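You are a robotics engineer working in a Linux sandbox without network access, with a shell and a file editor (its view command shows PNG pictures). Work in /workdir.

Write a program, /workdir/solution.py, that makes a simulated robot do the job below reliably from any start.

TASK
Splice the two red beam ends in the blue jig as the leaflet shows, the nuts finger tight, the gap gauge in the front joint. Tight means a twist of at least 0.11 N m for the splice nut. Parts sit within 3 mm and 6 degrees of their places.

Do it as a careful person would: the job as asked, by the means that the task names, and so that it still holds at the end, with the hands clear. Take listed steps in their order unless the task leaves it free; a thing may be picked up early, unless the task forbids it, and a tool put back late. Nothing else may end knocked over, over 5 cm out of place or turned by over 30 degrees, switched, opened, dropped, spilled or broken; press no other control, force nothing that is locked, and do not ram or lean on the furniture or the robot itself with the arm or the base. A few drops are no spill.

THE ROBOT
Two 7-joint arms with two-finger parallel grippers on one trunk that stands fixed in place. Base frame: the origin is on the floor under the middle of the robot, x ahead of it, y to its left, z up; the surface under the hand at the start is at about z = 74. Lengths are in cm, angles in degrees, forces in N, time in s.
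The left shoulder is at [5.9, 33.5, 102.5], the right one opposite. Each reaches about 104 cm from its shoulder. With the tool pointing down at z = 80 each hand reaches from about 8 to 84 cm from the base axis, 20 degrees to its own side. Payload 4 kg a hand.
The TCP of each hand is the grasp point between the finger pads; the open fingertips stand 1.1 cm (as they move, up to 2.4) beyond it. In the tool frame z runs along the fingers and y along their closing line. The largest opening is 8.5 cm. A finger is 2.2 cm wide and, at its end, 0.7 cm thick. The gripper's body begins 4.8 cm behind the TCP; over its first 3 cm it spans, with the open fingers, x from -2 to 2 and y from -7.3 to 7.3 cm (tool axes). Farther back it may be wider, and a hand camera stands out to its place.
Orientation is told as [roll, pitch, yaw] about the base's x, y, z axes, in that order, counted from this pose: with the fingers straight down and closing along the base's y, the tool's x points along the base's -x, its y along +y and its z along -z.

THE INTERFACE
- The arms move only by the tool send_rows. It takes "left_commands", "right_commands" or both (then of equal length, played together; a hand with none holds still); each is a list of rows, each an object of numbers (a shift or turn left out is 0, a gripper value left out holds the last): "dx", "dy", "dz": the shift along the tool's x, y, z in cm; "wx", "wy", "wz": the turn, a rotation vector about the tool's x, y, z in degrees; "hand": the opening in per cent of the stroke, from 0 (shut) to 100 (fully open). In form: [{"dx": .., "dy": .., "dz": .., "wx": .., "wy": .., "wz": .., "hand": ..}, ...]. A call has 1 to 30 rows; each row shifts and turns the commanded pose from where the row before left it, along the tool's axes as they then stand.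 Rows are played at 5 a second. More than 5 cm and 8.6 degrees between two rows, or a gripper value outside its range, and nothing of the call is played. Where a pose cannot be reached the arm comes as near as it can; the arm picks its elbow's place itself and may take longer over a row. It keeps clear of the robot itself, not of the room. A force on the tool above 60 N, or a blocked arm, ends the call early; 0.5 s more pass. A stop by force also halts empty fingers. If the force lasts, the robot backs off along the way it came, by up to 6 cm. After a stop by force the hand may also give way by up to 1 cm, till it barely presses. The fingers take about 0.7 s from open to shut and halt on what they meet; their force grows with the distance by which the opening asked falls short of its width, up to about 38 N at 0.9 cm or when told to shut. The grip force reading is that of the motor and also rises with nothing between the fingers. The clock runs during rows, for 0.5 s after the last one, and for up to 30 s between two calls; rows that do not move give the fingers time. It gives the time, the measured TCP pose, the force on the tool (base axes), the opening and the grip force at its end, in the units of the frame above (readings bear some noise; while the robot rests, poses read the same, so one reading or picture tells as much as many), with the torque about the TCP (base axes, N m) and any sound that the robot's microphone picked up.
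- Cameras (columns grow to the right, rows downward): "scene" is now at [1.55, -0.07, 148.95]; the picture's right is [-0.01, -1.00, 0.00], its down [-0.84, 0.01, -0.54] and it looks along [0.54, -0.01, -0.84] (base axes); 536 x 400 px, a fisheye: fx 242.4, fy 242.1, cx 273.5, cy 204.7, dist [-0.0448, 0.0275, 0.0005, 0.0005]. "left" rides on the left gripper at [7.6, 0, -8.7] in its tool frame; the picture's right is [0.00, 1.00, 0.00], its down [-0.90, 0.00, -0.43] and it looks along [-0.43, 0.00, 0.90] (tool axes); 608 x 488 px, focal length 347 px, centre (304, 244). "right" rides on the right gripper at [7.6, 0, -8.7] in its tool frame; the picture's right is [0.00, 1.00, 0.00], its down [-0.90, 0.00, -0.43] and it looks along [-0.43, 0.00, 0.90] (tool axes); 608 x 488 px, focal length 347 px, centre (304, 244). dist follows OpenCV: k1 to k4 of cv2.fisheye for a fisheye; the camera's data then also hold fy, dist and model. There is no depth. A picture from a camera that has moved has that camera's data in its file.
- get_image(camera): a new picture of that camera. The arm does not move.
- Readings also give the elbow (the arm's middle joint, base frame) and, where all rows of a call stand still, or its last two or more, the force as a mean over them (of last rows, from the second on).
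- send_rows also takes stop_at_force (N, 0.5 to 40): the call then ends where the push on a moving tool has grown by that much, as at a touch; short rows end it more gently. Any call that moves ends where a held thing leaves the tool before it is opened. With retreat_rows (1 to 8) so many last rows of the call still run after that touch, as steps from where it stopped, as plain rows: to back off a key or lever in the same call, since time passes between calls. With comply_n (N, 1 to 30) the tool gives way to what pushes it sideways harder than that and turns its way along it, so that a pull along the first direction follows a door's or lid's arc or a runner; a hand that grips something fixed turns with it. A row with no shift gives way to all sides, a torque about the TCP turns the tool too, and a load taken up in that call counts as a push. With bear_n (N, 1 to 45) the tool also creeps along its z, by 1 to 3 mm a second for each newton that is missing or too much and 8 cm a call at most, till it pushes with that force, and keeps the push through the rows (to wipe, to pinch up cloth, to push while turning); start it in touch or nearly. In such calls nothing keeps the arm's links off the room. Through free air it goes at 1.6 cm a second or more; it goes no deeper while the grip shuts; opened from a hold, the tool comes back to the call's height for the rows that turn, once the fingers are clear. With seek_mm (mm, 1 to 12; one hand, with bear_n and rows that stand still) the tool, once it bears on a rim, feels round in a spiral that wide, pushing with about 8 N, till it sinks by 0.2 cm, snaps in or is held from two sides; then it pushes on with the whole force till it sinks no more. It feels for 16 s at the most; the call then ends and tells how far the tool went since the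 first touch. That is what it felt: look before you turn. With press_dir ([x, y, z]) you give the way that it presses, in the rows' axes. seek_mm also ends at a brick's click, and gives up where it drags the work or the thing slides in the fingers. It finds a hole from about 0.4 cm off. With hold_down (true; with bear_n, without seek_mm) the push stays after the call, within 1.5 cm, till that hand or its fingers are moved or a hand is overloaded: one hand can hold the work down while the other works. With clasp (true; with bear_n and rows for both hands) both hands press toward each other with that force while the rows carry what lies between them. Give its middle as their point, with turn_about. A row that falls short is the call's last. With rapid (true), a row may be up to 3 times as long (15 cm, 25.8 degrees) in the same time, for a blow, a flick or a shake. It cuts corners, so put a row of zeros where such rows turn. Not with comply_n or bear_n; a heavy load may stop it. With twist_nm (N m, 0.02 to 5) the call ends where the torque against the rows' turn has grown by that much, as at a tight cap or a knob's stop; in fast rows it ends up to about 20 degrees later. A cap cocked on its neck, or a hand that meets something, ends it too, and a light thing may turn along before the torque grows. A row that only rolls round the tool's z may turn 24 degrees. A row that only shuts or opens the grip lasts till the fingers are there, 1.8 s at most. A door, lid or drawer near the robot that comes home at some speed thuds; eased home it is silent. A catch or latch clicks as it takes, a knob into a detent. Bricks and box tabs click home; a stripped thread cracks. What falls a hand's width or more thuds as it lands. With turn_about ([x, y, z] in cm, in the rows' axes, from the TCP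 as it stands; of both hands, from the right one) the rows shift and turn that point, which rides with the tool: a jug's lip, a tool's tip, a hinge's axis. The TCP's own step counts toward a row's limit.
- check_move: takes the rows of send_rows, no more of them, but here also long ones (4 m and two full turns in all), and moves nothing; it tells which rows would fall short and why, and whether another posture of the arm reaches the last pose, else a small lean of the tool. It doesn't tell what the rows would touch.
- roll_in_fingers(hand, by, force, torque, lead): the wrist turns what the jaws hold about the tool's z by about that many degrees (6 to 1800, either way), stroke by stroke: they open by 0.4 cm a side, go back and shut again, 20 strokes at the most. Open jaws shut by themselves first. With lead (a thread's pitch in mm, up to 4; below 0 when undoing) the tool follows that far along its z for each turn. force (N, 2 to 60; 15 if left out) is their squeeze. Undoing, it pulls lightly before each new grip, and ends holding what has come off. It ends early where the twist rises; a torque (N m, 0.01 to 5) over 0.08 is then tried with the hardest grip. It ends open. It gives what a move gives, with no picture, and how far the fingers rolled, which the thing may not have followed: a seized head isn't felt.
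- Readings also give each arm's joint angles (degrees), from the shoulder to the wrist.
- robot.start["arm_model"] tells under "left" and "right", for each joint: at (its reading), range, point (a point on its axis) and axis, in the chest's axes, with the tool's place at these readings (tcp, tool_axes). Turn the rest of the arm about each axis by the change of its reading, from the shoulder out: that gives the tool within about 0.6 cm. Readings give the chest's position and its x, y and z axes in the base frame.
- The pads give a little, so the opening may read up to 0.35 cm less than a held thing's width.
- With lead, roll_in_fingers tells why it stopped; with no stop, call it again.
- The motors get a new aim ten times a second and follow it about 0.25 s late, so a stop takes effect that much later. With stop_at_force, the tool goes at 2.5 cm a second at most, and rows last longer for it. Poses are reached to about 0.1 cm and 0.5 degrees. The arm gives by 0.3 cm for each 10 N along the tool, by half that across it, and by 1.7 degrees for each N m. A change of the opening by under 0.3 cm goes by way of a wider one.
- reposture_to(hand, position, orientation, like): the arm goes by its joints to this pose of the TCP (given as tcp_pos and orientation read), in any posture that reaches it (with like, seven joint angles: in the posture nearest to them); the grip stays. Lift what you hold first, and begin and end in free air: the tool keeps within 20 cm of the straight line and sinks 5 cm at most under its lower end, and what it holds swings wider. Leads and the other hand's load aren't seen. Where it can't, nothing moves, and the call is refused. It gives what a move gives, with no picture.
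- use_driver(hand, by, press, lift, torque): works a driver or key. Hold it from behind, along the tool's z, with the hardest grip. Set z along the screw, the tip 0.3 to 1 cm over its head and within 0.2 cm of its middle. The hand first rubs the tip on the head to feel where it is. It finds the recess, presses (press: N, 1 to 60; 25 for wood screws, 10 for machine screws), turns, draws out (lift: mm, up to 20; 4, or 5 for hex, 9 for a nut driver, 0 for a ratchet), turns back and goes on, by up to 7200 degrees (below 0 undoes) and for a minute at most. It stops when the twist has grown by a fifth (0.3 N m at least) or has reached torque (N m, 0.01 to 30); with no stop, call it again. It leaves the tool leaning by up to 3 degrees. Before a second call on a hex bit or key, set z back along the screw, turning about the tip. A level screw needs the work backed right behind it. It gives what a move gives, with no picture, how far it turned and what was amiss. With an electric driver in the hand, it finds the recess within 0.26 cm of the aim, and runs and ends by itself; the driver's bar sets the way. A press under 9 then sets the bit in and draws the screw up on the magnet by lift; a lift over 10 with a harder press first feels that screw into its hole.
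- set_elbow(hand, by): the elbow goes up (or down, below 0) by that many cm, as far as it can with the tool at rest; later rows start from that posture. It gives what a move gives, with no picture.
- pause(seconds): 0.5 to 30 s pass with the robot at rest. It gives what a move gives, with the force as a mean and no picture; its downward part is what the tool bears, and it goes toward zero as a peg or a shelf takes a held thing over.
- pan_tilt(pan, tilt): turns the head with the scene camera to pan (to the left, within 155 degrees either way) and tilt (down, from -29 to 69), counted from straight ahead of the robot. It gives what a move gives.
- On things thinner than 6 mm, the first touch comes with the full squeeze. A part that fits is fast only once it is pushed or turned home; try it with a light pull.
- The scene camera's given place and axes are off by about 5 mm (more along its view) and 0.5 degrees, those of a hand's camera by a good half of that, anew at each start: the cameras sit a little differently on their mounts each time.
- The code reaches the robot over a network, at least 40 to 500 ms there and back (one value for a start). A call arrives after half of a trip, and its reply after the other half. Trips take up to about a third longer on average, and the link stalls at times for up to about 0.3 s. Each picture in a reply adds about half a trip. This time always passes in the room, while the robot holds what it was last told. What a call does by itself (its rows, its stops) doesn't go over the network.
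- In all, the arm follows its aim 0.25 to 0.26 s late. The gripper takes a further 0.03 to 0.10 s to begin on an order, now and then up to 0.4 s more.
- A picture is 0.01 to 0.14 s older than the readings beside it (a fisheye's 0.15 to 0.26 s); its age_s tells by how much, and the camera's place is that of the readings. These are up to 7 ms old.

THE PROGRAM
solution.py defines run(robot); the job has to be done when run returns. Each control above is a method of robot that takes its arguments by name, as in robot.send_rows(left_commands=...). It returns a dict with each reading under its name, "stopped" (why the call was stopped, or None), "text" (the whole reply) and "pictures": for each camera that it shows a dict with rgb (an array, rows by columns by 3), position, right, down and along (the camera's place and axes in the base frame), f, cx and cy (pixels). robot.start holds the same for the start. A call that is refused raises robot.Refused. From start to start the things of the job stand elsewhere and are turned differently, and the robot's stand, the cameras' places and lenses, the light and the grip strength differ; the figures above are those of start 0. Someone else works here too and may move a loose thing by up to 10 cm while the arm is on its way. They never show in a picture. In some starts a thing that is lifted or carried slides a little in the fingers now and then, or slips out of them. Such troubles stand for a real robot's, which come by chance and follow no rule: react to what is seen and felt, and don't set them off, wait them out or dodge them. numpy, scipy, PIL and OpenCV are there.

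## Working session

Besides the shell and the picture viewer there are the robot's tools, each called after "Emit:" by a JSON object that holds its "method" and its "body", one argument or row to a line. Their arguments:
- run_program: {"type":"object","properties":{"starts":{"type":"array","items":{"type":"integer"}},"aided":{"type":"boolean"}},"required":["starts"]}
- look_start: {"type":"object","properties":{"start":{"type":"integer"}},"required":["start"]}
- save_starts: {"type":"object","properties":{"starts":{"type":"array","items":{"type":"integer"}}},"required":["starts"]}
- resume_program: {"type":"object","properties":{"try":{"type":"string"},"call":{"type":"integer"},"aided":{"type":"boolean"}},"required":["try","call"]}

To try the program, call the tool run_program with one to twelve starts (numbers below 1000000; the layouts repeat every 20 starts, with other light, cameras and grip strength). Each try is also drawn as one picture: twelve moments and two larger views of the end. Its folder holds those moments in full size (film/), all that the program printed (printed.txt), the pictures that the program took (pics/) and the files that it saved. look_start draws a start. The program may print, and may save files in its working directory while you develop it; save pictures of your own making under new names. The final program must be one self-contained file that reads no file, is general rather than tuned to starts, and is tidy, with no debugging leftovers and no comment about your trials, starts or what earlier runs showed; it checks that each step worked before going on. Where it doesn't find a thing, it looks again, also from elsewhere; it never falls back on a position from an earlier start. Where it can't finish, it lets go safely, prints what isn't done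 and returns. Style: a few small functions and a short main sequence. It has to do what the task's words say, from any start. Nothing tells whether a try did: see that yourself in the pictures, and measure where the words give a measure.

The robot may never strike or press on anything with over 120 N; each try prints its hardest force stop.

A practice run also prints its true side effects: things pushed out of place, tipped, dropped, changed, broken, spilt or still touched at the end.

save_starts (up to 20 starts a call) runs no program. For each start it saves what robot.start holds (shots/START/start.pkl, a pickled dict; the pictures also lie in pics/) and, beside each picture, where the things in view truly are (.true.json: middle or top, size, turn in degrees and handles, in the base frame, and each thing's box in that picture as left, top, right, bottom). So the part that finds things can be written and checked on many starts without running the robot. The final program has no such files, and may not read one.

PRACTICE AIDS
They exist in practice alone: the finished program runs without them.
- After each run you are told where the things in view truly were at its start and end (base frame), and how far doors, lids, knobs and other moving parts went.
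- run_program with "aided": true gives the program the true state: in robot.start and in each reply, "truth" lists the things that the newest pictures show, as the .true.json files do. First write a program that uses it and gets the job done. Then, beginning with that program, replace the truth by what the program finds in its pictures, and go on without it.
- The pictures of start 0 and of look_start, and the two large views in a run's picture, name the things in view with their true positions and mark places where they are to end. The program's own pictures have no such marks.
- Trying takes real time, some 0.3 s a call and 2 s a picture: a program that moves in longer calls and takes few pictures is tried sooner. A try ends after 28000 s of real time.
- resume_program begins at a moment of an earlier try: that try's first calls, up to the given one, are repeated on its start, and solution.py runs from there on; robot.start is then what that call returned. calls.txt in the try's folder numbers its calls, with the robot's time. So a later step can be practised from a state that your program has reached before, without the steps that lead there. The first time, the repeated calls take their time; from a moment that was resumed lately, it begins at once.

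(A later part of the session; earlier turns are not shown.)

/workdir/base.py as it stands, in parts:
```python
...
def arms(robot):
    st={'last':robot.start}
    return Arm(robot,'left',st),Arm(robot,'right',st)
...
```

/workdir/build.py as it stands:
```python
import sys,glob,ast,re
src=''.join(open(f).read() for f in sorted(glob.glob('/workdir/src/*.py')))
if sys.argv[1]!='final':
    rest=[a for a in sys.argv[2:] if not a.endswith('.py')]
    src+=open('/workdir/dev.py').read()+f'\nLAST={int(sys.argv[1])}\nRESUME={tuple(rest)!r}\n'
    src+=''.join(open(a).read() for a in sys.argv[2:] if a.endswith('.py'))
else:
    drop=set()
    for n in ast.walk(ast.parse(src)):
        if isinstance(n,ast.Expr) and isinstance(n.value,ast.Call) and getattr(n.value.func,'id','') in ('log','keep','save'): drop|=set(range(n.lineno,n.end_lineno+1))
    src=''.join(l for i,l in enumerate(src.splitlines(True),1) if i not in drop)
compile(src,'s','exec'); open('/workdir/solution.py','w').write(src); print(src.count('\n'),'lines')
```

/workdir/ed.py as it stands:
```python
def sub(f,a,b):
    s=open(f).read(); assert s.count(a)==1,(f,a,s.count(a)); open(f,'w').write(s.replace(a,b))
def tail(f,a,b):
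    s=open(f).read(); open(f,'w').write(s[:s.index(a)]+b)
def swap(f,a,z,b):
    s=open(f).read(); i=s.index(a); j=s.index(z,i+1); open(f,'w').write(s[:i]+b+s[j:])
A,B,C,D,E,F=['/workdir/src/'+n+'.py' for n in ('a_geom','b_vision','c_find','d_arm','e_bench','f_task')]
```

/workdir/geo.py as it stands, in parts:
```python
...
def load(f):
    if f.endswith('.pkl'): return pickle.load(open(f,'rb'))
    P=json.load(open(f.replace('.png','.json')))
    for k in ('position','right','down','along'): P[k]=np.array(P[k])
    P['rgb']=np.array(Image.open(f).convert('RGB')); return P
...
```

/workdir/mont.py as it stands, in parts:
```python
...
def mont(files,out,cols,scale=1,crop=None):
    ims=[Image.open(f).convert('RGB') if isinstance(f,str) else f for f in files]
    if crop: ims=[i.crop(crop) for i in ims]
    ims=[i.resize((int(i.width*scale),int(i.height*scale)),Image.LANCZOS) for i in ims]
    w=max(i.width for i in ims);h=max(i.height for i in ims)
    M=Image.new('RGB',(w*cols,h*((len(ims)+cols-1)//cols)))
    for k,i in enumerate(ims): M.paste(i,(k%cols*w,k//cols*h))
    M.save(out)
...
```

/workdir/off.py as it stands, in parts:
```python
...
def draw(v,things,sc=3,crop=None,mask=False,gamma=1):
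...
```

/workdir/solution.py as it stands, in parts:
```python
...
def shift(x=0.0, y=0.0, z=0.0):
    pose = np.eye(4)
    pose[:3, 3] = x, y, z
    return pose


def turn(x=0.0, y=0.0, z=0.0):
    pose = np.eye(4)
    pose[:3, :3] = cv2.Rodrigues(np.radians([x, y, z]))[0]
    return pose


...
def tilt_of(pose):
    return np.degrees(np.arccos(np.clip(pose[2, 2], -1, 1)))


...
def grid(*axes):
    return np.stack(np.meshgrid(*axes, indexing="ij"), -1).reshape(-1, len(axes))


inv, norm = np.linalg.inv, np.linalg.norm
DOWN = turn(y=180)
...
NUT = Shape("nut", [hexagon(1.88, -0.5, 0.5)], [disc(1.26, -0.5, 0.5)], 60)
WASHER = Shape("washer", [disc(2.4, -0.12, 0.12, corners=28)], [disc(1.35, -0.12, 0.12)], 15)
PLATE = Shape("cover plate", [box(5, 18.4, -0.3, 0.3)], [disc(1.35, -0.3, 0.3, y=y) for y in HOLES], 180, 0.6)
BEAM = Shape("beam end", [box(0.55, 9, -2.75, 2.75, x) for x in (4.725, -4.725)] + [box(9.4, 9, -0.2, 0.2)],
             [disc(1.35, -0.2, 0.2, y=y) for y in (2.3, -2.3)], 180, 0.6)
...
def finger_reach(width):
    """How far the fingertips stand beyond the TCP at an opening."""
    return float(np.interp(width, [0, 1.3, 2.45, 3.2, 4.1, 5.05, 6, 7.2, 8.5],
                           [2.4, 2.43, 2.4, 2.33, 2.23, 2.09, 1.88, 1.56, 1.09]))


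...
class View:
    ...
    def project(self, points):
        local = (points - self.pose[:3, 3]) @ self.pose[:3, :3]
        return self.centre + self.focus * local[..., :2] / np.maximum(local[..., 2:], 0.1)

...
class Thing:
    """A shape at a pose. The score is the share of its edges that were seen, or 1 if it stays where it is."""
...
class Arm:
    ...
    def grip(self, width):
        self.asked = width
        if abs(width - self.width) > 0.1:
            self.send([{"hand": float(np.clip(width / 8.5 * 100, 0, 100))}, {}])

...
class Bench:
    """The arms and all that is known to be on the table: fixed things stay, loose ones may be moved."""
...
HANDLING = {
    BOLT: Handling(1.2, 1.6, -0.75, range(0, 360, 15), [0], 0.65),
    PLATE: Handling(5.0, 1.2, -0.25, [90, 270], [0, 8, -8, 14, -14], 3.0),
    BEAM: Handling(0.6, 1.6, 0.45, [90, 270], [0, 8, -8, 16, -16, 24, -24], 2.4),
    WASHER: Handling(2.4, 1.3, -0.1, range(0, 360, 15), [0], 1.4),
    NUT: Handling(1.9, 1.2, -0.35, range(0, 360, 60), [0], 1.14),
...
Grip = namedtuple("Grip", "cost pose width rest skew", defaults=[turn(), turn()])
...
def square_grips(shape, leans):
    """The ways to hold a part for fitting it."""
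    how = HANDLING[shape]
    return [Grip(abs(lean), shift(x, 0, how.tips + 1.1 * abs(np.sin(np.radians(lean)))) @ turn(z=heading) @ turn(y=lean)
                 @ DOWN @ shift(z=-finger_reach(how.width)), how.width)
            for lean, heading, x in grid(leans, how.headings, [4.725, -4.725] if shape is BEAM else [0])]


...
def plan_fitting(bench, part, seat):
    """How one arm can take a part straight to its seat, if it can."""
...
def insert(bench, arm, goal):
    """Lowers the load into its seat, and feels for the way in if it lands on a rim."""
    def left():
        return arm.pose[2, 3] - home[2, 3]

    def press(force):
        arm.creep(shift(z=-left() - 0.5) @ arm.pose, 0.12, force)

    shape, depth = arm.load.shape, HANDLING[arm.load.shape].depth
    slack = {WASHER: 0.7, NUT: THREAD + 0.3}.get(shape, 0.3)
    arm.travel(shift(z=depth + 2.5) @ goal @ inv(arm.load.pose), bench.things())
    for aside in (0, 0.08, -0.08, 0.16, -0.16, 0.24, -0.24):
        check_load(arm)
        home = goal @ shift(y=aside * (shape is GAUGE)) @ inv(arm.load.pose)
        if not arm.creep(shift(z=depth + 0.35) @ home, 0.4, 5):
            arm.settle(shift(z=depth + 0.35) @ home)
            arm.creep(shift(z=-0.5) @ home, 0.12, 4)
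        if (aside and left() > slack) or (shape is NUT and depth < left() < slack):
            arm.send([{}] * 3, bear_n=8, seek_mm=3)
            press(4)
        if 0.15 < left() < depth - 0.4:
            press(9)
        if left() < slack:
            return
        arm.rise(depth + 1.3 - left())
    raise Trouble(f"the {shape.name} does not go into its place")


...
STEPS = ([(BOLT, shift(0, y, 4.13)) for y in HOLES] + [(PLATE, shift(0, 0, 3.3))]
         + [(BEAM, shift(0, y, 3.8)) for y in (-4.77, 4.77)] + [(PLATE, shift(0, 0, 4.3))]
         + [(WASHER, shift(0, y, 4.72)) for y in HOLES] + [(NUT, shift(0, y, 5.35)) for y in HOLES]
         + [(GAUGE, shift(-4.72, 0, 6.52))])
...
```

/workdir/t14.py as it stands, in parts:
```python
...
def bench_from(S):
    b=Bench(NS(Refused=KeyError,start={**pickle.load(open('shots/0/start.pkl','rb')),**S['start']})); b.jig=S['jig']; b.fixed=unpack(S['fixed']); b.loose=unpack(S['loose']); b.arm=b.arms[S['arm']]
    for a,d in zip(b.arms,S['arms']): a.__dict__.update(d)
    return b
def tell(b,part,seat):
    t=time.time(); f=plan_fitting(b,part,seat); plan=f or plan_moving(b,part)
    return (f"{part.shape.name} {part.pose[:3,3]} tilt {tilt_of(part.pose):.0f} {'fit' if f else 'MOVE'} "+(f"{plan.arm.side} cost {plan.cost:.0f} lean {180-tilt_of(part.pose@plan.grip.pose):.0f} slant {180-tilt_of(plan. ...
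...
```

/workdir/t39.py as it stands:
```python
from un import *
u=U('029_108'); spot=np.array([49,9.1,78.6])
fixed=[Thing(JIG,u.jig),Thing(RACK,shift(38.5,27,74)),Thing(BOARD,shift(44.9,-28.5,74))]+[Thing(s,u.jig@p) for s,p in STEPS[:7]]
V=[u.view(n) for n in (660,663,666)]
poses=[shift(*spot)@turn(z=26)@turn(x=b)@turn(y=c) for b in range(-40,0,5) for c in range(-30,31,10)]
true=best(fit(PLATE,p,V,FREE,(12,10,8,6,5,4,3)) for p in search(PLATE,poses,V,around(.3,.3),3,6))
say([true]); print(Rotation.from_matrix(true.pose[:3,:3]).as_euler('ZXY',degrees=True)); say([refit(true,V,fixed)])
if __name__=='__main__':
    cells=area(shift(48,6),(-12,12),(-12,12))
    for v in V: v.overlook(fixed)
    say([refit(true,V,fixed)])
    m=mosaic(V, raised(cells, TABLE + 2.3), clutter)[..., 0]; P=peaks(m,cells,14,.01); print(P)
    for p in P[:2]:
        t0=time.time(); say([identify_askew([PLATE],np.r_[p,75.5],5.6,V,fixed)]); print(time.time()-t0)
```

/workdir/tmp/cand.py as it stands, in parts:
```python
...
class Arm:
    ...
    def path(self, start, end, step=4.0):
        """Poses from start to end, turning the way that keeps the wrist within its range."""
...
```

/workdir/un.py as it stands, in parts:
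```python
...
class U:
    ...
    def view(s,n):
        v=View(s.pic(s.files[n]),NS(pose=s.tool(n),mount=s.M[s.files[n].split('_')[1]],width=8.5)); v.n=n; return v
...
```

```bash
cd /workdir && export OMP_NUM_THREADS=1 OPENBLAS_NUM_THREADS=1; python - <<'E'
from ed import *
sub(F,'''    """The ways to hold a part for fitting it."""
    how = HANDLING[shape]
    return [Grip(abs(lean), shift(x, 0, how.tips + 1.1 * abs(np.sin(np.radians(lean)))) @ turn(z=heading) @ turn(y=lean)
                 @ DOWN @ shift(z=-finger_reach(how.width)), how.width)
            for lean, heading, x in grid(leans, how.headings, [4.725, -4.725] if shape is BEAM else [0])]
''','''    """The ways to hold a part for fitting it; where there is room under a plate, the fingers reach past its rim."""
    how, grips = HANDLING[shape], []
    for lean, heading, x, deeper in grid(leans, how.headings, [4.725, -4.725] if shape is BEAM else [0],
                                         [0, 0.6] if shape is PLATE else [0]):
        tips = shift(x, 0, how.tips + 1.1 * abs(np.sin(np.radians(lean)))) @ turn(z=heading) @ turn(y=lean) @ DOWN
        grips.append(Grip(abs(lean) - 15 * deeper, tips @ shift(z=deeper - finger_reach(how.width)), how.width))
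    return grips
''')
sub(F,'slack = {WASHER: 0.7, NUT','slack = {PLATE: 0.8, WASHER: 0.7, NUT')
E
cat > t42.py <<'E'
from t39 import *
b=Bench(NS(Refused=KeyError,start=pickle.load(open('shots/8/start.pkl','rb')))); b.jig=u.jig; b.fixed=fixed; b.arm=b.arms[0]; b.loose=[true]
print(tell(b,true,Thing(PLATE,u.jig@STEPS[7][1]))[0])
for R in sorted(glob.glob('runs/019_*')+glob.glob('runs/015_*')):
    b=bench_from(pickle.load(open(sorted(glob.glob(R+'/state*.pkl'))[0],'rb')))
    print(R[-2:],[(f.arm.side[0],round(180-tilt_of(f.grip.pose)),round(float(inv(f.grip.pose)[2,3]),2)) if (f:=plan_fitting(b,p,Thing(PLATE,b.jig@STEPS[4][1]))) else None for p in b.loose if p.shape is PLATE],end='; ')
E
timeout 400 python t42.py; echo; python build.py final; awk 'length>120' solution.py; grep -n "log(\|keep(\|save(\|G\.\|truth\|open(" solution.py; cp solution.py old/final_D.py
```

```text
cove53 49.1 9.1 78.6 t27
[ 26.07 -26.4    7.98]
cove53 49.1 9.1 78.6 t27
cover plate [49.07  9.09 78.62] tilt 27 MOVE left cost -19 lean 27 slant 0 yaw 113 w 5.0/6.2 at [ 5.   -0.    1.25] rest 0 42s
20 [('l', 0, 1.25), ('l', 0, 1.25)]; 21 [('l', 0, 1.25), ('l', 0, 1.25)]; 23 [('l', 0, 1.25), ('l', 0, 1.25)]; 24 [('l', 0, 1.25), ('l', 0, 1.25)]; 27 [('l', 0, 1.25), ('l', 0, 1.25)]; 28 [('r', 0, 1.25), ('l', 0, 1.25)]; 32 [('l', 0, 1.25), ('l', 0, 1.25)]; 33 [('l', 8, 1.4), ('l', 0, 1.25)]; 34 [('l', 0, 1.25), ('l', 0, 1.25)]; 36 [('l', 0, 1.25), ('l', 0, 1.25)]; 37 [('l', 0, 1.25), ('l', 0, 1.25)]; 39 [('r', 0, 1.25), ('r', 8, 1.4)]; 22 [('l', 0, 1.25), ('l', 0, 1.25)]; 25 [('l', 0, 1.25), ('l', 0, 1.25)]; 26 [('l', 0, 1.25), ('l', 0, 1.25)]; 29 [('l', 8, 1.4), ('l', 0, 1.25)]; 30 [('l', 0, 1.25), ('l', 8, 2.0)]; 31 [('l', 0, 1.25), ('l', 0, 1.25)]; 35 [('r', 0, 1.25), ('r', 8, 1.4)]; 38 [('l', 0, 1.25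), ('l', 0, 1.25)]; 48 [('r', 0, 1.25), ('l', 0, 1.25)]; t5 [('l', 0, 1.25), ('l', 0, 1.25)]; 53 [('l', 8, 1.4), ('l', 0, 1.25)]; 56 [('l', 0, 1.25), ('l', 0, 1.25)]; 
1344 lines
```

Emit:
{"method": "run_program", "body": {
  "starts": [128,135]
}}

```text
start 128: the program ran to its end; ended at 2396 s after 1009 calls; force stops 0; side effects: none; picture: runs/031_start128/film.png
truly, at the start (base frame, cm): splice bolt middle [51.9, -17.1, 76.7], turned -21.0 degrees; splice washer middle [38.8, -21.0, 75.7], turned -90.0 degrees; splice bolt middle [31.5, -29.6, 74.8], turned -100.0 degrees; splice bolt middle [39.0, -4.8, 74.8], turned -85.0 degrees; splice washer middle [49.5, -36.1, 74.9], turned -113.0 degrees; splice bolt middle [50.6, -22.9, 76.7], turned -52.0 degrees; splice washer middle [49.1, -28.3, 74.9], turned -89.0 degrees; cover plate middle [34.0, 27.0, 76.3], turned -90.0 degrees; beam end middle [69.9, 36.3, 76.7], turned -82.0 degrees; cover plate middle [43.0, 27.0, 76.3], turned -90.0 degrees; beam end middle [54.6, 21.6, 76.7], turned -73.0 degrees; gap gauge middle [32.7, 13.2, 75.4], turned -92.0 degrees; splice nut middle [45.5, -21.5, 75.3], turned -109.0 degrees; splice nut middle [43.0, -26.7, 75.3], turned 128.0 degrees; splice nut middle [45.0, -31.9, 75.3], turned -78.0 degrees; splice nut middle [44.6, -36.1, 75.3], turned -50.0 degrees
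truly, at the end (base frame, cm): splice bolt middle [50.0, 7.1, 78.1], turned -35.0 degrees; splice washer middle [49.9, -2.5, 78.7], turned 39.0 degrees; splice bolt middle [50.0, -2.5, 78.1], turned 144.0 degrees; splice washer middle [50.0, 2.4, 78.7], turned 43.0 degrees; splice bolt middle [50.0, -7.1, 78.1], turned 148.0 degrees; splice washer middle [50.0, -7.1, 78.7], turned -96.0 degrees; splice bolt middle [50.0, 2.4, 78.1], turned -32.0 degrees; splice washer middle [50.0, 7.1, 78.7], turned -81.0 degrees; beam end middle [50.0, 4.7, 77.8], turned 90.0 degrees; cover plate middle [49.9, 0.0, 78.3], turned 90.0 degrees; beam end middle [50.0, -4.8, 77.8], turned -90.0 degrees; gap gauge middle [45.3, -0.1, 80.5], turned -91.0 degrees; splice nut middle [50.0, 2.4, 79.3], turned -107.0 degrees; splice nut middle [50.0, -2.5, 79.3], turned 75.0 degrees; splice nut middle [50.0, 7.1, 79.3], turned -46.0 degrees; splice nut middle [50.0, -7.1, 79.3], turned -48.0 degrees
Mishap: the bolt slipped out of the fingers.
Mishap: the cover plate slipped out of the fingers.
Mishap: the nut slipped out of the fingers.
The splice is complete.

start 135: the program ran to its end; ended at 2211 s after 845 calls; force stops 0; side effects: none; picture: runs/031_start135/film.png
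truly, at the start (base frame, cm): splice bolt middle [75.9, -10.6, 75.9], turned -43.0 degrees; splice washer middle [54.8, -31.2, 75.7], turned -99.0 degrees; splice bolt middle [76.1, -18.6, 75.9], turned -177.0 degrees; splice washer middle [60.6, -39.7, 74.9], turned -98.0 degrees; splice bolt middle [46.7, -39.3, 75.9], turned -21.0 degrees; splice washer middle [58.7, -47.2, 74.9], turned -89.0 degrees; splice bolt middle [73.1, -27.6, 75.9], turned -19.0 degrees; splice washer middle [53.7, -46.0, 75.7], turned -90.0 degrees; cover plate middle [49.0, 17.0, 76.3], turned -90.0 degrees; beam end middle [79.9, 25.0, 76.7], turned -23.0 degrees; cover plate middle [58.2, 17.0, 76.3], turned -89.0 degrees; beam end middle [72.3, 10.7, 76.7], turned -72.0 degrees; gap gauge middle [53.9, -8.0, 75.4], turned 30.0 degrees; splice nut middle [65.0, -32.7, 75.3], turned -125.0 degrees; splice nut middle [60.2, -35.1, 75.3], turned 19.0 degrees; splice nut middle [65.3, -40.8, 75.3], turned 15.0 degrees
truly, at the end (base frame, cm): beam end middle [65.0, -5.2, 77.8], turned -90.0 degrees; cover plate middle [65.1, -10.1, 78.3], turned -90.0 degrees; beam end middle [65.0, -14.8, 77.8], turned -90.0 degrees; gap gauge middle [60.2, -10.1, 80.5], turned -89.0 degrees
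The splice is complete.
```

```bash
cd /workdir; ps aux --sort=-%cpu | head -4 | cut -c1-160; ls -ld --time-style=full-iso runs/029* runs/030* runs/031* | awk '{print $7,$9}' | cut -c1-8,19-; python - <<'E'
import glob,os,time
for r in ('031_start128','031_start135','029_start105'):
    F=sorted((os.path.getmtime(f),os.path.basename(f)) for f in glob.glob(f'/workdir/runs/{r}/pics/*.png'))
    print(r,len(F),time.strftime('%H:%M',time.gmtime(F[0][0])),time.strftime('%H:%M',time.gmtime(F[-1][0])),[(round(b[0]-a[0]),b[1]) for a,b in zip(F,F[1:]) if b[0]-a[0]>60])
E
```

```text
USER       PID %CPU %MEM    VSZ   RSS TTY      STAT START   TIME COMMAND
root         1  0.5  0.3  66716 14308 ?        S<Ll Dec22   6:13 /process_api --firecracker-init --addr 0.0.0.0:2024 --max-ws-buffer-size 32768 --block-local-co
root     10178  0.1  0.0      0     0 ?        I    09:36   0:00 [kdamond.0]
07:58:05 runs/029_start100
07:54:30 runs/029_start102
08:05:20 runs/029_start103
07:56:21 runs/029_start104
07:57:47 runs/029_start105
07:55:25 runs/029_start107
07:32:41 runs/029_start108
08:01:44 runs/029_start111
08:06:40 runs/029_start112
07:57:24 runs/029_start113
07:59:55 runs/029_start114
08:06:27 runs/029_start116
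08:22:14 runs/030_start108
08:22:09 runs/030_start88
09:42:15 runs/031_start128
09:37:24 runs/031_start135
031_start128 190 00:00 00:00 []
031_start135 159 00:00 00:00 []
029_start105 156 00:00 00:00 []
```

```bash
cd /workdir && cmp solution.py old/final_D.py && echo same
```

```text
same
```

Emit:
{"method": "run_program", "body": {
  "starts": [121,123,126,129,130,131,132,133,136,137,138,139]
}}

```text
start 121: the program ran to its end; ended at 2028 s after 836 calls; force stops 0; side effects: none; picture: runs/032_start121/film.png
truly, at the start (base frame, cm): splice washer middle [45.3, -26.0, 75.5], turned -90.0 degrees; splice bolt middle [67.9, -5.2, 75.9], turned 47.0 degrees; splice washer middle [50.0, -25.3, 74.9], turned -78.0 degrees; splice bolt middle [59.3, -26.5, 76.7], turned 49.0 degrees; splice washer middle [49.1, -38.1, 74.9], turned -74.0 degrees; splice bolt middle [63.5, -25.0, 75.9], turned 89.0 degrees; splice washer middle [43.7, -41.0, 75.7], turned -90.0 degrees; cover plate middle [39.0, 22.0, 76.3], turned -90.0 degrees; beam end middle [68.3, 33.2, 76.7], turned 163.0 degrees; cover plate middle [48.0, 22.0, 76.3], turned -90.0 degrees; beam end middle [61.9, 11.2, 76.7], turned 59.0 degrees; gap gauge middle [37.8, -10.7, 75.4], turned -64.0 degrees; splice nut middle [54.4, -26.2, 75.3], turned -100.0 degrees; splice nut middle [49.7, -29.7, 75.3], turned -65.0 degrees; splice nut middle [53.5, -38.0, 75.3], turned -67.0 degrees; splice nut middle [49.8, -52.0, 74.5], turned -41.0 degrees
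truly, at the end (base frame, cm): splice bolt middle [55.0, 2.0, 78.1], turned -95.0 degrees; splice bolt middle [55.0, -2.6, 78.1], turned 86.0 degrees; splice bolt middle [55.0, -7.5, 78.1], turned 147.0 degrees; splice bolt middle [55.0, -12.1, 78.1], turned 87.0 degrees; cover plate middle [55.0, -5.0, 77.3], turned -90.0 degrees; beam end middle [55.0, -9.8, 77.8], turned 90.0 degrees; cover plate middle [55.0, -5.0, 78.3], turned 90.0 degrees; beam end middle [55.1, -0.2, 77.8], turned -90.0 degrees; gap gauge middle [50.3, -5.0, 80.5], turned 90.0 degrees
Mishap: the beam end slipped out of the fingers.
The splice is complete.

start 123: the program ran to its end; ended at 2611 s after 1022 calls; force stops 0; side effects: none; picture: runs/032_start123/film.png
truly, at the start (base frame, cm): splice bolt middle [65.0, -5.6, 74.8], turned 84.0 degrees; splice washer middle [52.3, -21.7, 74.9], turned -88.0 degrees; splice bolt middle [66.0, -12.7, 75.9], turned 166.0 degrees; splice washer middle [45.4, -15.7, 75.5], turned -85.0 degrees; splice bolt middle [66.2, -27.0, 75.9], turned -176.0 degrees; splice washer middle [46.7, -26.2, 74.9], turned -99.0 degrees; splice bolt middle [70.1, -23.3, 75.9], turned -69.0 degrees; splice washer middle [43.7, -31.0, 75.7], turned -90.0 degrees; cover plate middle [39.0, 32.0, 76.3], turned -90.0 degrees; beam end middle [74.0, 36.5, 76.7], turned -108.0 degrees; cover plate middle [48.0, 32.0, 76.3], turned -90.0 degrees; beam end middle [63.1, 23.7, 76.7], turned -94.0 degrees; gap gauge middle [40.5, 0.1, 75.4], turned -92.0 degrees; splice nut middle [51.3, -11.5, 75.0], turned 62.0 degrees; splice nut middle [55.5, -17.2, 75.3], turned -73.0 degrees; splice nut middle [52.7, -29.7, 75.3], turned -86.0 degrees
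truly, at the end (base frame, cm): splice bolt middle [55.0, -2.1, 78.1], turned -96.0 degrees; splice washer middle [55.0, 12.1, 78.7], turned -115.0 degrees; splice bolt middle [55.0, 7.4, 78.1], turned 145.0 degrees; splice washer middle [55.0, 7.5, 78.7], turned -118.0 degrees; splice bolt middle [55.0, 12.0, 78.1], turned -155.0 degrees; splice washer middle [55.0, 2.6, 78.7], turned 26.0 degrees; splice bolt middle [55.0, 2.5, 78.1], turned -35.0 degrees; splice washer middle [55.0, -2.0, 78.7], turned 26.0 degrees; beam end middle [55.0, 9.7, 77.8], turned 90.0 degrees; cover plate middle [55.0, 5.0, 78.3], turned -90.0 degrees; beam end middle [55.0, 0.2, 77.8], turned 90.0 degrees; gap gauge middle [50.2, 5.0, 80.5], turned -89.0 degrees; splice nut middle [55.0, 2.5, 79.3], turned 76.0 degrees; splice nut middle [55.0, 7.4, 79.3], turned -104.0 degrees; splice nut middle [55.0, 12.0, 79.3], turned -47.0 degrees; splice nut middle [55.0, -2.1, 79.3], turned 72.0 degrees
Mishap: the beam end is no longer there.
The splice is complete.

start 126: the program ran to its end; ended at 2422 s after 1122 calls; force stops 0; side effects: sp nut3 is still touched; picture: runs/032_start126/film.png
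truly, at the start (base frame, cm): splice bolt middle [40.0, -10.4, 75.9], turned 115.0 degrees; splice washer middle [43.8, -26.0, 75.7], turned -90.0 degrees; splice bolt middle [36.3, -34.8, 75.9], turned 110.0 degrees; splice washer middle [43.8, -31.0, 75.7], turned -90.0 degrees; splice bolt middle [66.6, -33.9, 75.9], turned -84.0 degrees; splice washer middle [48.6, -38.4, 74.9], turned -85.0 degrees; splice bolt middle [46.0, -9.8, 75.9], turned 175.0 degrees; splice washer middle [43.8, -41.0, 75.7], turned -90.0 degrees; cover plate middle [39.0, 22.0, 76.3], turned -90.0 degrees; beam end middle [60.8, 35.0, 76.7], turned -162.0 degrees; cover plate middle [48.0, 22.0, 76.3], turned -90.0 degrees; beam end middle [59.7, 15.7, 76.7], turned -117.0 degrees; gap gauge middle [43.4, -3.0, 75.4], turned -112.0 degrees; splice nut middle [44.4, -19.6, 74.5], turned 25.0 degrees; splice nut middle [51.3, -26.1, 75.3], turned -92.0 degrees; splice nut middle [53.0, -33.4, 75.3], turned -46.0 degrees
truly, at the end (base frame, cm): splice bolt middle [55.0, -2.5, 78.1], turned 84.0 degrees; splice washer middle [55.0, 2.1, 78.7], turned -145.0 degrees; splice bolt middle [55.0, 2.1, 78.1], turned 144.0 degrees; splice washer middle [55.0, -2.5, 78.7], turned -145.0 degrees; splice bolt middle [55.0, -7.5, 78.1], turned -95.0 degrees; splice washer middle [55.1, -7.4, 78.7], turned -146.0 degrees; cover plate middle [55.0, -5.0, 77.3], turned -90.0 degrees; beam end middle [55.0, -0.2, 77.8], turned 90.0 degrees; cover plate middle [55.1, -5.0, 78.3], turned 90.0 degrees; beam end middle [55.0, -9.8, 77.8], turned 90.0 degrees; gap gauge middle [43.4, -3.0, 75.4], turned -112.0 degrees; splice nut middle [42.0, -51.5, 100.1], turned -91.0 degrees
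Mishap: the fingers missed the washer.
Mishap: the washer slipped out of the fingers.
Mishap: the fingers missed the washer.
Mishap: the washer slipped out of the fingers.
Mishap: the washer slipped out of the fingers.
Mishap: the washer slipped out of the fingers.
Mishap: the arm fell short.
Mishap: the arm fell short.
Mishap: the arm fell short.
Mishap: the arm fell short.
Mishap: the arm fell short.
Mishap: the arm fell short.
Mishap: the arm fell short.
Mishap: the arm fell short.
Mishap: the arm fell short.
Mishap: it found no way there; nothing moved.
Mishap: it found no way there; nothing moved.
Mishap: it found no way there; nothing moved.
Mishap: it found no way there; nothing moved.
Mishap: it found no way there; nothing moved.
Mishap: it found no way there; nothing moved.
Mishap: it found no way there; nothing moved.
Mishap: it found no way there; nothing moved.
Mishap: it found no way there; nothing moved.
Mishap: it found no way there; nothing moved.
Mishap: it found no way there; nothing moved.
Mishap: it found no way there; nothing moved.
Mishap: it found no way there; nothing moved.
Mishap: it found no way there; nothing moved.
Mishap: it found no way there; nothing moved.
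Mishap: it found no way there; nothing moved.
Mishap: it found no way there; nothing moved.
Mishap: it found no way there; nothing moved.
Mishap: it found no way there; nothing moved.
Mishap: it found no way there; nothing moved.
Mishap: it found no way there; nothing moved.
Mishap: it found no way there; nothing moved.
Mishap: it found no way there; nothing moved.
Mishap: it found no way there; nothing moved.
Mishap: it found no way there; nothing moved.
Mishap: it found no way there; nothing moved.
Mishap: it found no way there; nothing moved.
Mishap: it found no way there; nothing moved.
Mishap: it found no way there; nothing moved.
Mishap: it found no way there; nothing moved.
Not fitted: 1 x nut, 1 x gap gauge

start 129: the program ran to its end; ended at 2208 s after 984 calls; force stops 0; side effects: none; picture: runs/032_start129/film.png
truly, at the start (base frame, cm): splice bolt middle [34.3, -9.2, 75.9], turned 94.0 degrees; splice washer middle [43.6, -19.0, 74.9], turned -107.0 degrees; splice bolt middle [62.5, -6.5, 75.9], turned -156.0 degrees; splice washer middle [38.7, -21.0, 75.7], turned -90.0 degrees; splice bolt middle [48.5, -40.2, 75.9], turned 86.0 degrees; splice washer middle [38.7, -26.0, 75.7], turned -90.0 degrees; splice bolt middle [36.0, -4.2, 75.9], turned 13.0 degrees; splice washer middle [38.7, -31.0, 75.7], turned -90.0 degrees; cover plate middle [34.0, 32.0, 76.3], turned -90.0 degrees; beam end middle [57.5, 42.9, 76.7], turned -113.0 degrees; cover plate middle [43.0, 32.0, 76.3], turned -90.0 degrees; beam end middle [56.8, 28.5, 76.7], turned -77.0 degrees; gap gauge middle [31.0, -1.1, 75.4], turned 147.0 degrees; splice nut middle [44.1, -12.2, 75.3], turned 101.0 degrees; splice nut middle [48.3, -21.9, 75.3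], turned -156.0 degrees; splice nut middle [49.5, -30.1, 75.3], turned -94.0 degrees
truly, at the end (base frame, cm): splice bolt middle [50.0, -2.1, 78.1], turned 85.0 degrees; splice washer middle [50.1, 2.6, 78.7], turned -153.0 degrees; splice bolt middle [50.0, 2.5, 78.1], turned -155.0 degrees; splice washer middle [50.0, 7.4, 78.7], turned 52.0 degrees; splice bolt middle [50.0, 12.0, 78.1], turned 145.0 degrees; splice washer middle [50.1, 12.0, 78.7], turned 49.0 degrees; splice bolt middle [50.0, 7.4, 78.1], turned 26.0 degrees; splice washer middle [49.9, -2.0, 78.7], turned 62.0 degrees; beam end middle [50.0, 0.3, 77.8], turned 90.0 degrees; cover plate middle [50.0, 5.0, 78.3], turned -90.0 degrees; beam end middle [50.1, 9.8, 77.8], turned 90.0 degrees; gap gauge middle [45.4, 5.0, 80.5], turned -90.0 degrees; splice nut middle [50.0, 12.0, 79.3], turned 74.0 degrees
Mishap: the beam end slipped out of the fingers.
Mishap: the beam end slipped out of the fingers.
Mishap: the beam end slipped out of the fingers.
Mishap: the cover plate slipped out of the fingers.
Mishap: the nut slipped out of the fingers.
The splice is complete.

start 130: the program ran to its end; ended at 2136 s after 864 calls; force stops 0; side effects: none; picture: runs/032_start130/film.png
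truly, at the start (base frame, cm): splice bolt middle [40.1, -41.7, 75.9], turned -96.0 degrees; splice washer middle [48.7, -26.0, 75.7], turned -90.0 degrees; splice bolt middle [75.9, -45.0, 75.9], turned 68.0 degrees; splice washer middle [57.0, -36.7, 74.9], turned -89.0 degrees; splice bolt middle [71.7, -3.8, 75.9], turned -61.0 degrees; splice washer middle [52.4, -32.8, 74.9], turned -103.0 degrees; splice bolt middle [40.5, -24.4, 75.9], turned 21.0 degrees; splice washer middle [52.8, -39.1, 74.9], turned -82.0 degrees; cover plate middle [44.0, 22.0, 76.3], turned -90.0 degrees; beam end middle [71.0, 29.9, 76.7], turned 110.0 degrees; cover plate middle [53.0, 22.0, 76.3], turned -90.0 degrees; beam end middle [68.8, 14.4, 76.7], turned -90.0 degrees; gap gauge middle [46.2, -11.3, 75.4], turned 65.0 degrees; splice nut middle [57.8, -32.5, 75.3], turned -48.0 degrees; splice nut middle [52.9, -26.9, 75.3], turned 26.0 degrees; splice nut middle [59.5, -41.1, 75.3], turned -63.0 degrees
truly, at the end (base frame, cm): splice bolt middle [60.0, -2.6, 78.1], turned -95.0 degrees; splice bolt middle [60.0, -7.5, 78.1], turned 84.0 degrees; splice bolt middle [60.0, -12.1, 78.1], turned -35.0 degrees; splice bolt middle [60.0, 2.0, 78.1], turned 25.0 degrees; beam end middle [60.0, -9.8, 77.8], turned -90.0 degrees; cover plate middle [60.0, -4.9, 78.3], turned 90.0 degrees; beam end middle [60.0, -0.3, 77.8], turned 90.0 degrees; gap gauge middle [55.3, -5.0, 80.5], turned 88.0 degrees
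The splice is complete.

start 131: the program ran to its end; ended at 2342 s after 980 calls; force stops 0; side effects: none; picture: runs/032_start131/film.png
truly, at the start (base frame, cm): splice bolt middle [71.2, 18.2, 75.9], turned 131.0 degrees; splice washer middle [48.7, -11.0, 75.7], turned -90.0 degrees; splice bolt middle [44.9, 13.8, 75.9], turned -79.0 degrees; splice washer middle [58.4, -21.4, 74.9], turned -90.0 degrees; splice bolt middle [41.5, 1.7, 75.9], turned 57.0 degrees; splice washer middle [48.7, -21.0, 75.7], turned -90.0 degrees; splice bolt middle [40.9, -18.4, 75.9], turned 144.0 degrees; splice washer middle [61.1, -17.0, 74.9], turned -86.0 degrees; cover plate middle [44.0, 37.0, 76.3], turned -90.0 degrees; beam end middle [75.8, 44.3, 76.7], turned -115.0 degrees; cover plate middle [53.0, 37.0, 76.3], turned -90.0 degrees; beam end middle [66.0, 30.1, 76.7], turned -116.0 degrees; gap gauge middle [49.1, 5.2, 75.4], turned -22.0 degrees; splice nut middle [59.9, -12.8, 75.3], turned -97.0 degrees; splice nut middle [55.1, -14.6, 75.3], turned -65.0 degrees; splice nut middle [53.5, -20.3, 75.3], turned -34.0 degrees
truly, at the end (base frame, cm): splice bolt middle [60.0, 2.9, 78.1], turned 85.0 degrees; splice washer middle [60.0, 3.0, 78.7], turned 54.0 degrees; splice bolt middle [60.0, 7.5, 78.1], turned -95.0 degrees; splice washer middle [60.0, 12.4, 78.7], turned -119.0 degrees; splice bolt middle [60.0, 12.4, 78.1], turned 85.0 degrees; splice washer middle [60.0, 7.6, 78.7], turned 51.0 degrees; beam end middle [60.0, 5.2, 77.8], turned 90.0 degrees; cover plate middle [60.0, 10.0, 78.3], turned -90.0 degrees; beam end middle [60.0, 14.8, 77.8], turned -90.0 degrees; gap gauge middle [55.3, 10.0, 80.5], turned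 92.0 degrees; splice nut middle [60.0, 17.0, 79.3], turned -42.0 degrees; splice nut middle [60.0, 12.4, 79.3], turned -45.0 degrees
The splice is complete.

start 132: the program ran to its end; ended at 2605 s after 1056 calls; force stops 0; side effects: none; picture: runs/032_start132/film.png
truly, at the start (base frame, cm): splice bolt middle [56.7, -41.7, 75.9], turned -78.0 degrees; splice washer middle [53.7, -16.0, 75.7], turned -90.0 degrees; splice bolt middle [82.0, 0.8, 75.9], turned -97.0 degrees; splice washer middle [59.5, -14.8, 74.9], turned -90.0 degrees; splice bolt middle [53.2, 9.0, 75.9], turned -31.0 degrees; splice washer middle [53.7, -26.0, 75.7], turned -90.0 degrees; splice bolt middle [75.0, -9.2, 75.9], turned -115.0 degrees; splice washer middle [53.7, -31.0, 75.7], turned -90.0 degrees; cover plate middle [49.0, 32.0, 76.3], turned -90.0 degrees; beam end middle [69.3, 47.4, 76.7], turned -75.0 degrees; cover plate middle [58.0, 32.0, 76.3], turned -90.0 degrees; beam end middle [75.3, 29.5, 76.7], turned 86.0 degrees; gap gauge middle [48.5, 1.5, 75.4], turned -38.0 degrees; splice nut middle [65.8, -15.9, 75.3], turned 18.0 degrees; splice nut middle [58.6, -20.3, 75.3], turned -59.0 degrees; splice nut middle [64.2, -25.4, 75.3], turned -75.0 degrees
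truly, at the end (base frame, cm): splice bolt middle [65.0, -2.1, 78.1], turned -95.0 degrees; splice washer middle [65.1, 2.6, 78.7], turned -48.0 degrees; splice bolt middle [65.0, 2.5, 78.1], turned -96.0 degrees; splice washer middle [65.0, -2.0, 78.7], turned 23.0 degrees; cover plate middle [65.0, 5.0, 77.3], turned 90.0 degrees; beam end middle [65.0, 0.3, 77.8], turned -90.0 degrees; cover plate middle [64.9, 5.0, 78.3], turned 90.0 degrees; beam end middle [65.0, 9.7, 77.8], turned 89.0 degrees; gap gauge middle [60.2, 5.0, 80.5], turned 90.0 degrees; splice nut middle [65.0, 2.5, 79.3], turned 15.0 degrees
Mishap: the bolt slipped out of the fingers.
The splice is complete.

start 133: the program ran to its end; ended at 2505 s after 968 calls; force stops 0; side effects: none; picture: runs/032_start133/film.png
truly, at the start (base frame, cm): splice bolt middle [31.6, 11.2, 75.9], turned -58.0 degrees; splice washer middle [41.8, -16.0, 74.9], turned -88.0 degrees; splice bolt middle [63.0, -25.9, 75.9], turned 8.0 degrees; splice washer middle [43.3, -27.0, 74.9], turned -100.0 degrees; splice bolt middle [60.7, 1.1, 74.8], turned 95.0 degrees; splice washer middle [38.7, -26.0, 75.7], turned -90.0 degrees; splice bolt middle [59.3, -4.1, 75.9], turned -75.0 degrees; splice washer middle [38.8, -31.0, 75.7], turned -90.0 degrees; cover plate middle [34.0, 32.0, 76.3], turned -90.0 degrees; beam end middle [48.5, 50.6, 76.7], turned -28.0 degrees; cover plate middle [43.0, 32.0, 76.3], turned -90.0 degrees; beam end middle [55.9, 27.1, 76.7], turned -83.0 degrees; gap gauge middle [35.7, 3.6, 75.4], turned -54.0 degrees; splice nut middle [50.9, -19.9, 75.3], turned -75.0 degrees; splice nut middle [50.2, -26.4, 75.3], turned -111.0 degrees; splice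 nut middle [44.7, -20.7, 75.3], turned -54.0 degrees
truly, at the end (base frame, cm): splice bolt middle [50.0, 7.4, 78.1], turned -35.0 degrees; splice bolt middle [50.0, 2.5, 78.1], turned 26.0 degrees; splice bolt middle [50.0, -2.0, 78.1], turned 25.0 degrees; splice bolt middle [50.0, 12.1, 78.1], turned 145.0 degrees; cover plate middle [50.0, 5.0, 77.3], turned -90.0 degrees; beam end middle [50.1, 9.8, 77.8], turned -90.0 degrees; cover plate middle [50.0, 5.1, 78.3], turned 90.0 degrees; beam end middle [50.0, 0.2, 77.8], turned 90.0 degrees; gap gauge middle [45.3, 4.9, 80.5], turned 90.0 degrees
Mishap: the bolt slipped out of the fingers.
Mishap: the washer slipped out of the fingers.
The splice is complete.

start 136: the program ran to its end; ended at 2482 s after 990 calls; force stops 0; side effects: none; picture: runs/032_start136/film.png
truly, at the start (base frame, cm): splice bolt middle [45.7, -37.2, 75.9], turned -64.0 degrees; splice washer middle [53.7, -16.0, 75.7], turned -90.0 degrees; splice bolt middle [50.2, 13.7, 75.9], turned 109.0 degrees; splice washer middle [54.6, -21.0, 75.7], turned -97.0 degrees; splice bolt middle [71.3, -1.1, 76.9], turned 79.0 degrees; splice washer middle [63.8, -21.8, 74.9], turned -56.0 degrees; splice bolt middle [44.6, -9.0, 75.9], turned -138.0 degrees; splice washer middle [53.7, -31.0, 75.7], turned -90.0 degrees; cover plate middle [50.6, 32.0, 76.3], turned -89.0 degrees; beam end middle [74.8, 42.2, 76.7], turned -114.0 degrees; cover plate middle [58.0, 32.0, 76.3], turned -90.0 degrees; beam end middle [74.1, 27.3, 76.7], turned -58.0 degrees; gap gauge middle [50.5, 5.8, 75.4], turned -26.0 degrees; splice nut middle [59.3, -2.8, 75.5], turned 172.0 degrees; splice nut middle [58.6, -15.4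, 75.3], turned 127.0 degrees; splice nut middle [58.7, -23.6, 75.3], turned -105.0 degrees
truly, at the end (base frame, cm): splice bolt middle [65.0, -2.1, 78.1], turned -36.0 degrees; splice washer middle [65.0, -2.1, 78.7], turned 26.0 degrees; splice bolt middle [65.0, 12.1, 78.1], turned 147.0 degrees; splice washer middle [65.1, 12.1, 78.7], turned 51.0 degrees; splice bolt middle [65.0, 2.6, 78.1], turned -35.0 degrees; splice washer middle [65.0, 7.5, 78.7], turned -27.0 degrees; splice bolt middle [65.0, 7.5, 78.1], turned -95.0 degrees; splice washer middle [65.0, 2.6, 78.7], turned 44.0 degrees; beam end middle [65.0, 9.8, 77.8], turned -90.0 degrees; cover plate middle [65.0, 5.0, 78.3], turned 90.0 degrees; beam end middle [65.0, 0.2, 77.8], turned -90.0 degrees; gap gauge middle [60.3, 5.0, 80.5], turned -92.0 degrees; splice nut middle [65.0, 2.6, 79.3], turned -103.0 degrees; splice nut middle [65.0, 7.5, 79.3], turned 138.0 degrees; splice nut middle [65.0, -2.1, 79.3], turned -108.0 degrees; splice nut middle [65.0, 12.1, 79.3], turned -46.0 degrees
The splice is complete.

start 137: the program ran to its end; ended at 2626 s after 987 calls; force stops 0; side effects: none; picture: runs/032_start137/film.png
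truly, at the start (base frame, cm): splice bolt middle [76.2, -19.0, 75.9], turned 0.0 degrees; splice washer middle [43.7, -21.0, 75.7], turned -90.0 degrees; splice bolt middle [45.0, 6.7, 74.8], turned -93.0 degrees; splice washer middle [48.1, -22.3, 74.9], turned -89.0 degrees; splice bolt middle [66.2, -2.0, 75.9], turned -14.0 degrees; splice washer middle [45.6, -30.9, 75.4], turned -90.0 degrees; splice bolt middle [43.3, -43.7, 75.9], turned -152.0 degrees; splice washer middle [43.7, -36.0, 75.7], turned -90.0 degrees; cover plate middle [39.0, 27.0, 76.3], turned -90.0 degrees; beam end middle [67.8, 37.1, 76.7], turned -126.0 degrees; cover plate middle [48.0, 27.0, 76.3], turned -90.0 degrees; beam end middle [62.9, 21.9, 76.7], turned 157.0 degrees; gap gauge middle [35.1, -15.7, 75.4], turned -148.0 degrees; splice nut middle [51.5, -16.0, 75.0], turned 78.0 degrees; splice nut middle [52.1, -22.5, 75.3], turned -93.0 degrees; splice nut middle [51.3, -27.2, 75.3], turned -40.0 degrees
truly, at the end (base frame, cm): beam end middle [55.0, 4.7, 77.8], turned 90.0 degrees; cover plate middle [55.1, -0.1, 78.3], turned 90.0 degrees; beam end middle [55.0, -4.8, 77.8], turned 90.0 degrees; gap gauge middle [50.3, 0.0, 80.5], turned -89.0 degrees
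Mishap: the washer slipped out of the fingers.
The splice is complete.

start 138: the program ran to its end; ended at 2612 s after 928 calls; force stops 0; side effects: none; picture: runs/032_start138/film.png
truly, at the start (base frame, cm): splice bolt middle [73.5, 2.0, 75.9], turned -36.0 degrees; splice washer middle [48.7, -11.0, 75.7], turned -90.0 degrees; splice bolt middle [39.1, -16.6, 75.9], turned -15.0 degrees; splice washer middle [48.7, -16.0, 75.7], turned -90.0 degrees; splice bolt middle [73.2, -8.5, 75.9], turned -126.0 degrees; splice washer middle [49.4, -21.1, 75.7], turned -92.0 degrees; splice bolt middle [60.5, -16.8, 76.7], turned -25.0 degrees; splice washer middle [50.6, -26.0, 75.4], turned -90.0 degrees; cover plate middle [44.0, 37.0, 76.3], turned -90.0 degrees; beam end middle [66.2, 49.9, 76.7], turned -128.0 degrees; cover plate middle [53.0, 37.0, 76.3], turned -90.0 degrees; beam end middle [63.3, 30.4, 76.7], turned -109.0 degrees; gap gauge middle [40.7, 10.9, 75.4], turned 90.0 degrees; splice nut middle [59.1, -9.6, 75.3], turned -91.0 degrees; splice nut middle [55.8, -13.4, 75.3], turned -80.0 degrees; splice nut middle [55.5, -19.3, 75.3], turned 44.0 degrees
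truly, at the end (base frame, cm): splice bolt middle [60.0, 12.5, 78.1], turned -34.0 degrees; splice washer middle [60.0, 12.4, 78.7], turned -38.0 degrees; splice bolt middle [60.0, 2.9, 78.1], turned 25.0 degrees; splice washer middle [59.9, 17.1, 78.7], turned -24.0 degrees; splice bolt middle [60.0, 17.0, 78.1], turned -95.0 degrees; splice washer middle [60.0, 7.6, 78.7], turned 36.0 degrees; splice bolt middle [60.0, 7.5, 78.1], turned -35.0 degrees; splice washer middle [60.0, 3.0, 78.7], turned -11.0 degrees; beam end middle [60.1, 5.2, 77.8], turned -90.0 degrees; cover plate middle [60.1, 10.1, 78.3], turned -90.0 degrees; beam end middle [60.1, 14.8, 77.8], turned -90.0 degrees; gap gauge middle [55.3, 10.0, 80.5], turned 92.0 degrees; splice nut middle [60.0, 17.0, 79.3], turned -105.0 degrees; splice nut middle [60.0, 7.5, 79.3], turned -107.0 degrees; splice nut middle [60.0, 2.9, 79.3], turned 14.0 degrees; splice nut middle [60.0, 12.5, 79.3], turned -167.0 degrees
The splice is complete.

start 139: the program ran to its end; ended at 1899 s after 767 calls; force stops 0; side effects: none; picture: runs/032_start139/film.png
truly, at the start (base frame, cm): splice bolt middle [46.0, -44.7, 75.9], turned -87.0 degrees; splice washer middle [53.7, -31.0, 75.7], turned -90.0 degrees; splice bolt middle [47.7, -22.5, 75.9], turned 27.0 degrees; splice washer middle [53.7, -36.0, 75.7], turned -90.0 degrees; splice bolt middle [58.3, -27.2, 76.7], turned 139.0 degrees; splice washer middle [61.2, -46.1, 74.9], turned -92.0 degrees; splice bolt middle [68.8, -37.9, 76.7], turned 84.0 degrees; splice washer middle [54.6, -46.0, 75.7], turned -94.0 degrees; cover plate middle [49.0, 17.0, 76.3], turned -90.0 degrees; beam end middle [62.8, 35.7, 76.7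], turned -138.0 degrees; cover plate middle [58.0, 17.0, 76.3], turned -90.0 degrees; beam end middle [75.6, 20.2, 76.7], turned 109.0 degrees; gap gauge middle [46.8, -16.3, 75.4], turned -26.0 degrees; splice nut middle [63.8, -33.8, 75.3], turned -71.0 degrees; splice nut middle [63.6, -38.6, 75.3], turned 79.0 degrees; splice nut middle [57.8, -40.0, 75.3], turned -37.0 degrees
truly, at the end (base frame, cm): beam end middle [65.1, -5.2, 77.8], turned 90.0 degrees; cover plate middle [65.0, -10.1, 78.3], turned -90.0 degrees; beam end middle [65.0, -14.8, 77.8], turned 90.0 degrees; gap gauge middle [60.4, -10.0, 80.5], turned -92.0 degrees
The splice is complete.
```

```bash
cd /workdir && cmp solution.py old/final_D.py && echo same; export OMP_NUM_THREADS=1 OPENBLAS_NUM_THREADS=1; python - <<'E'
from un import *
ims=[]
for r in ['031_128','031_135']+[f'032_{s}' for s in (121,123,129,130,131,132,133,136,137,138,139)]:
    u=U(r); v=u.view(u.ns[-2]); x,y=v.project(u.jig[:3,3]+[-1,0,5]); ims.append(draw(v,[],2,gamma=.8).crop((int(x-215)*2,int(y-150)*2,int(x+215)*2,int(y+150)*2)).resize((400,280)))
mont(ims,'tmp/a.png',4)
E
```

```text
same
```

View /workdir/tmp/a.png

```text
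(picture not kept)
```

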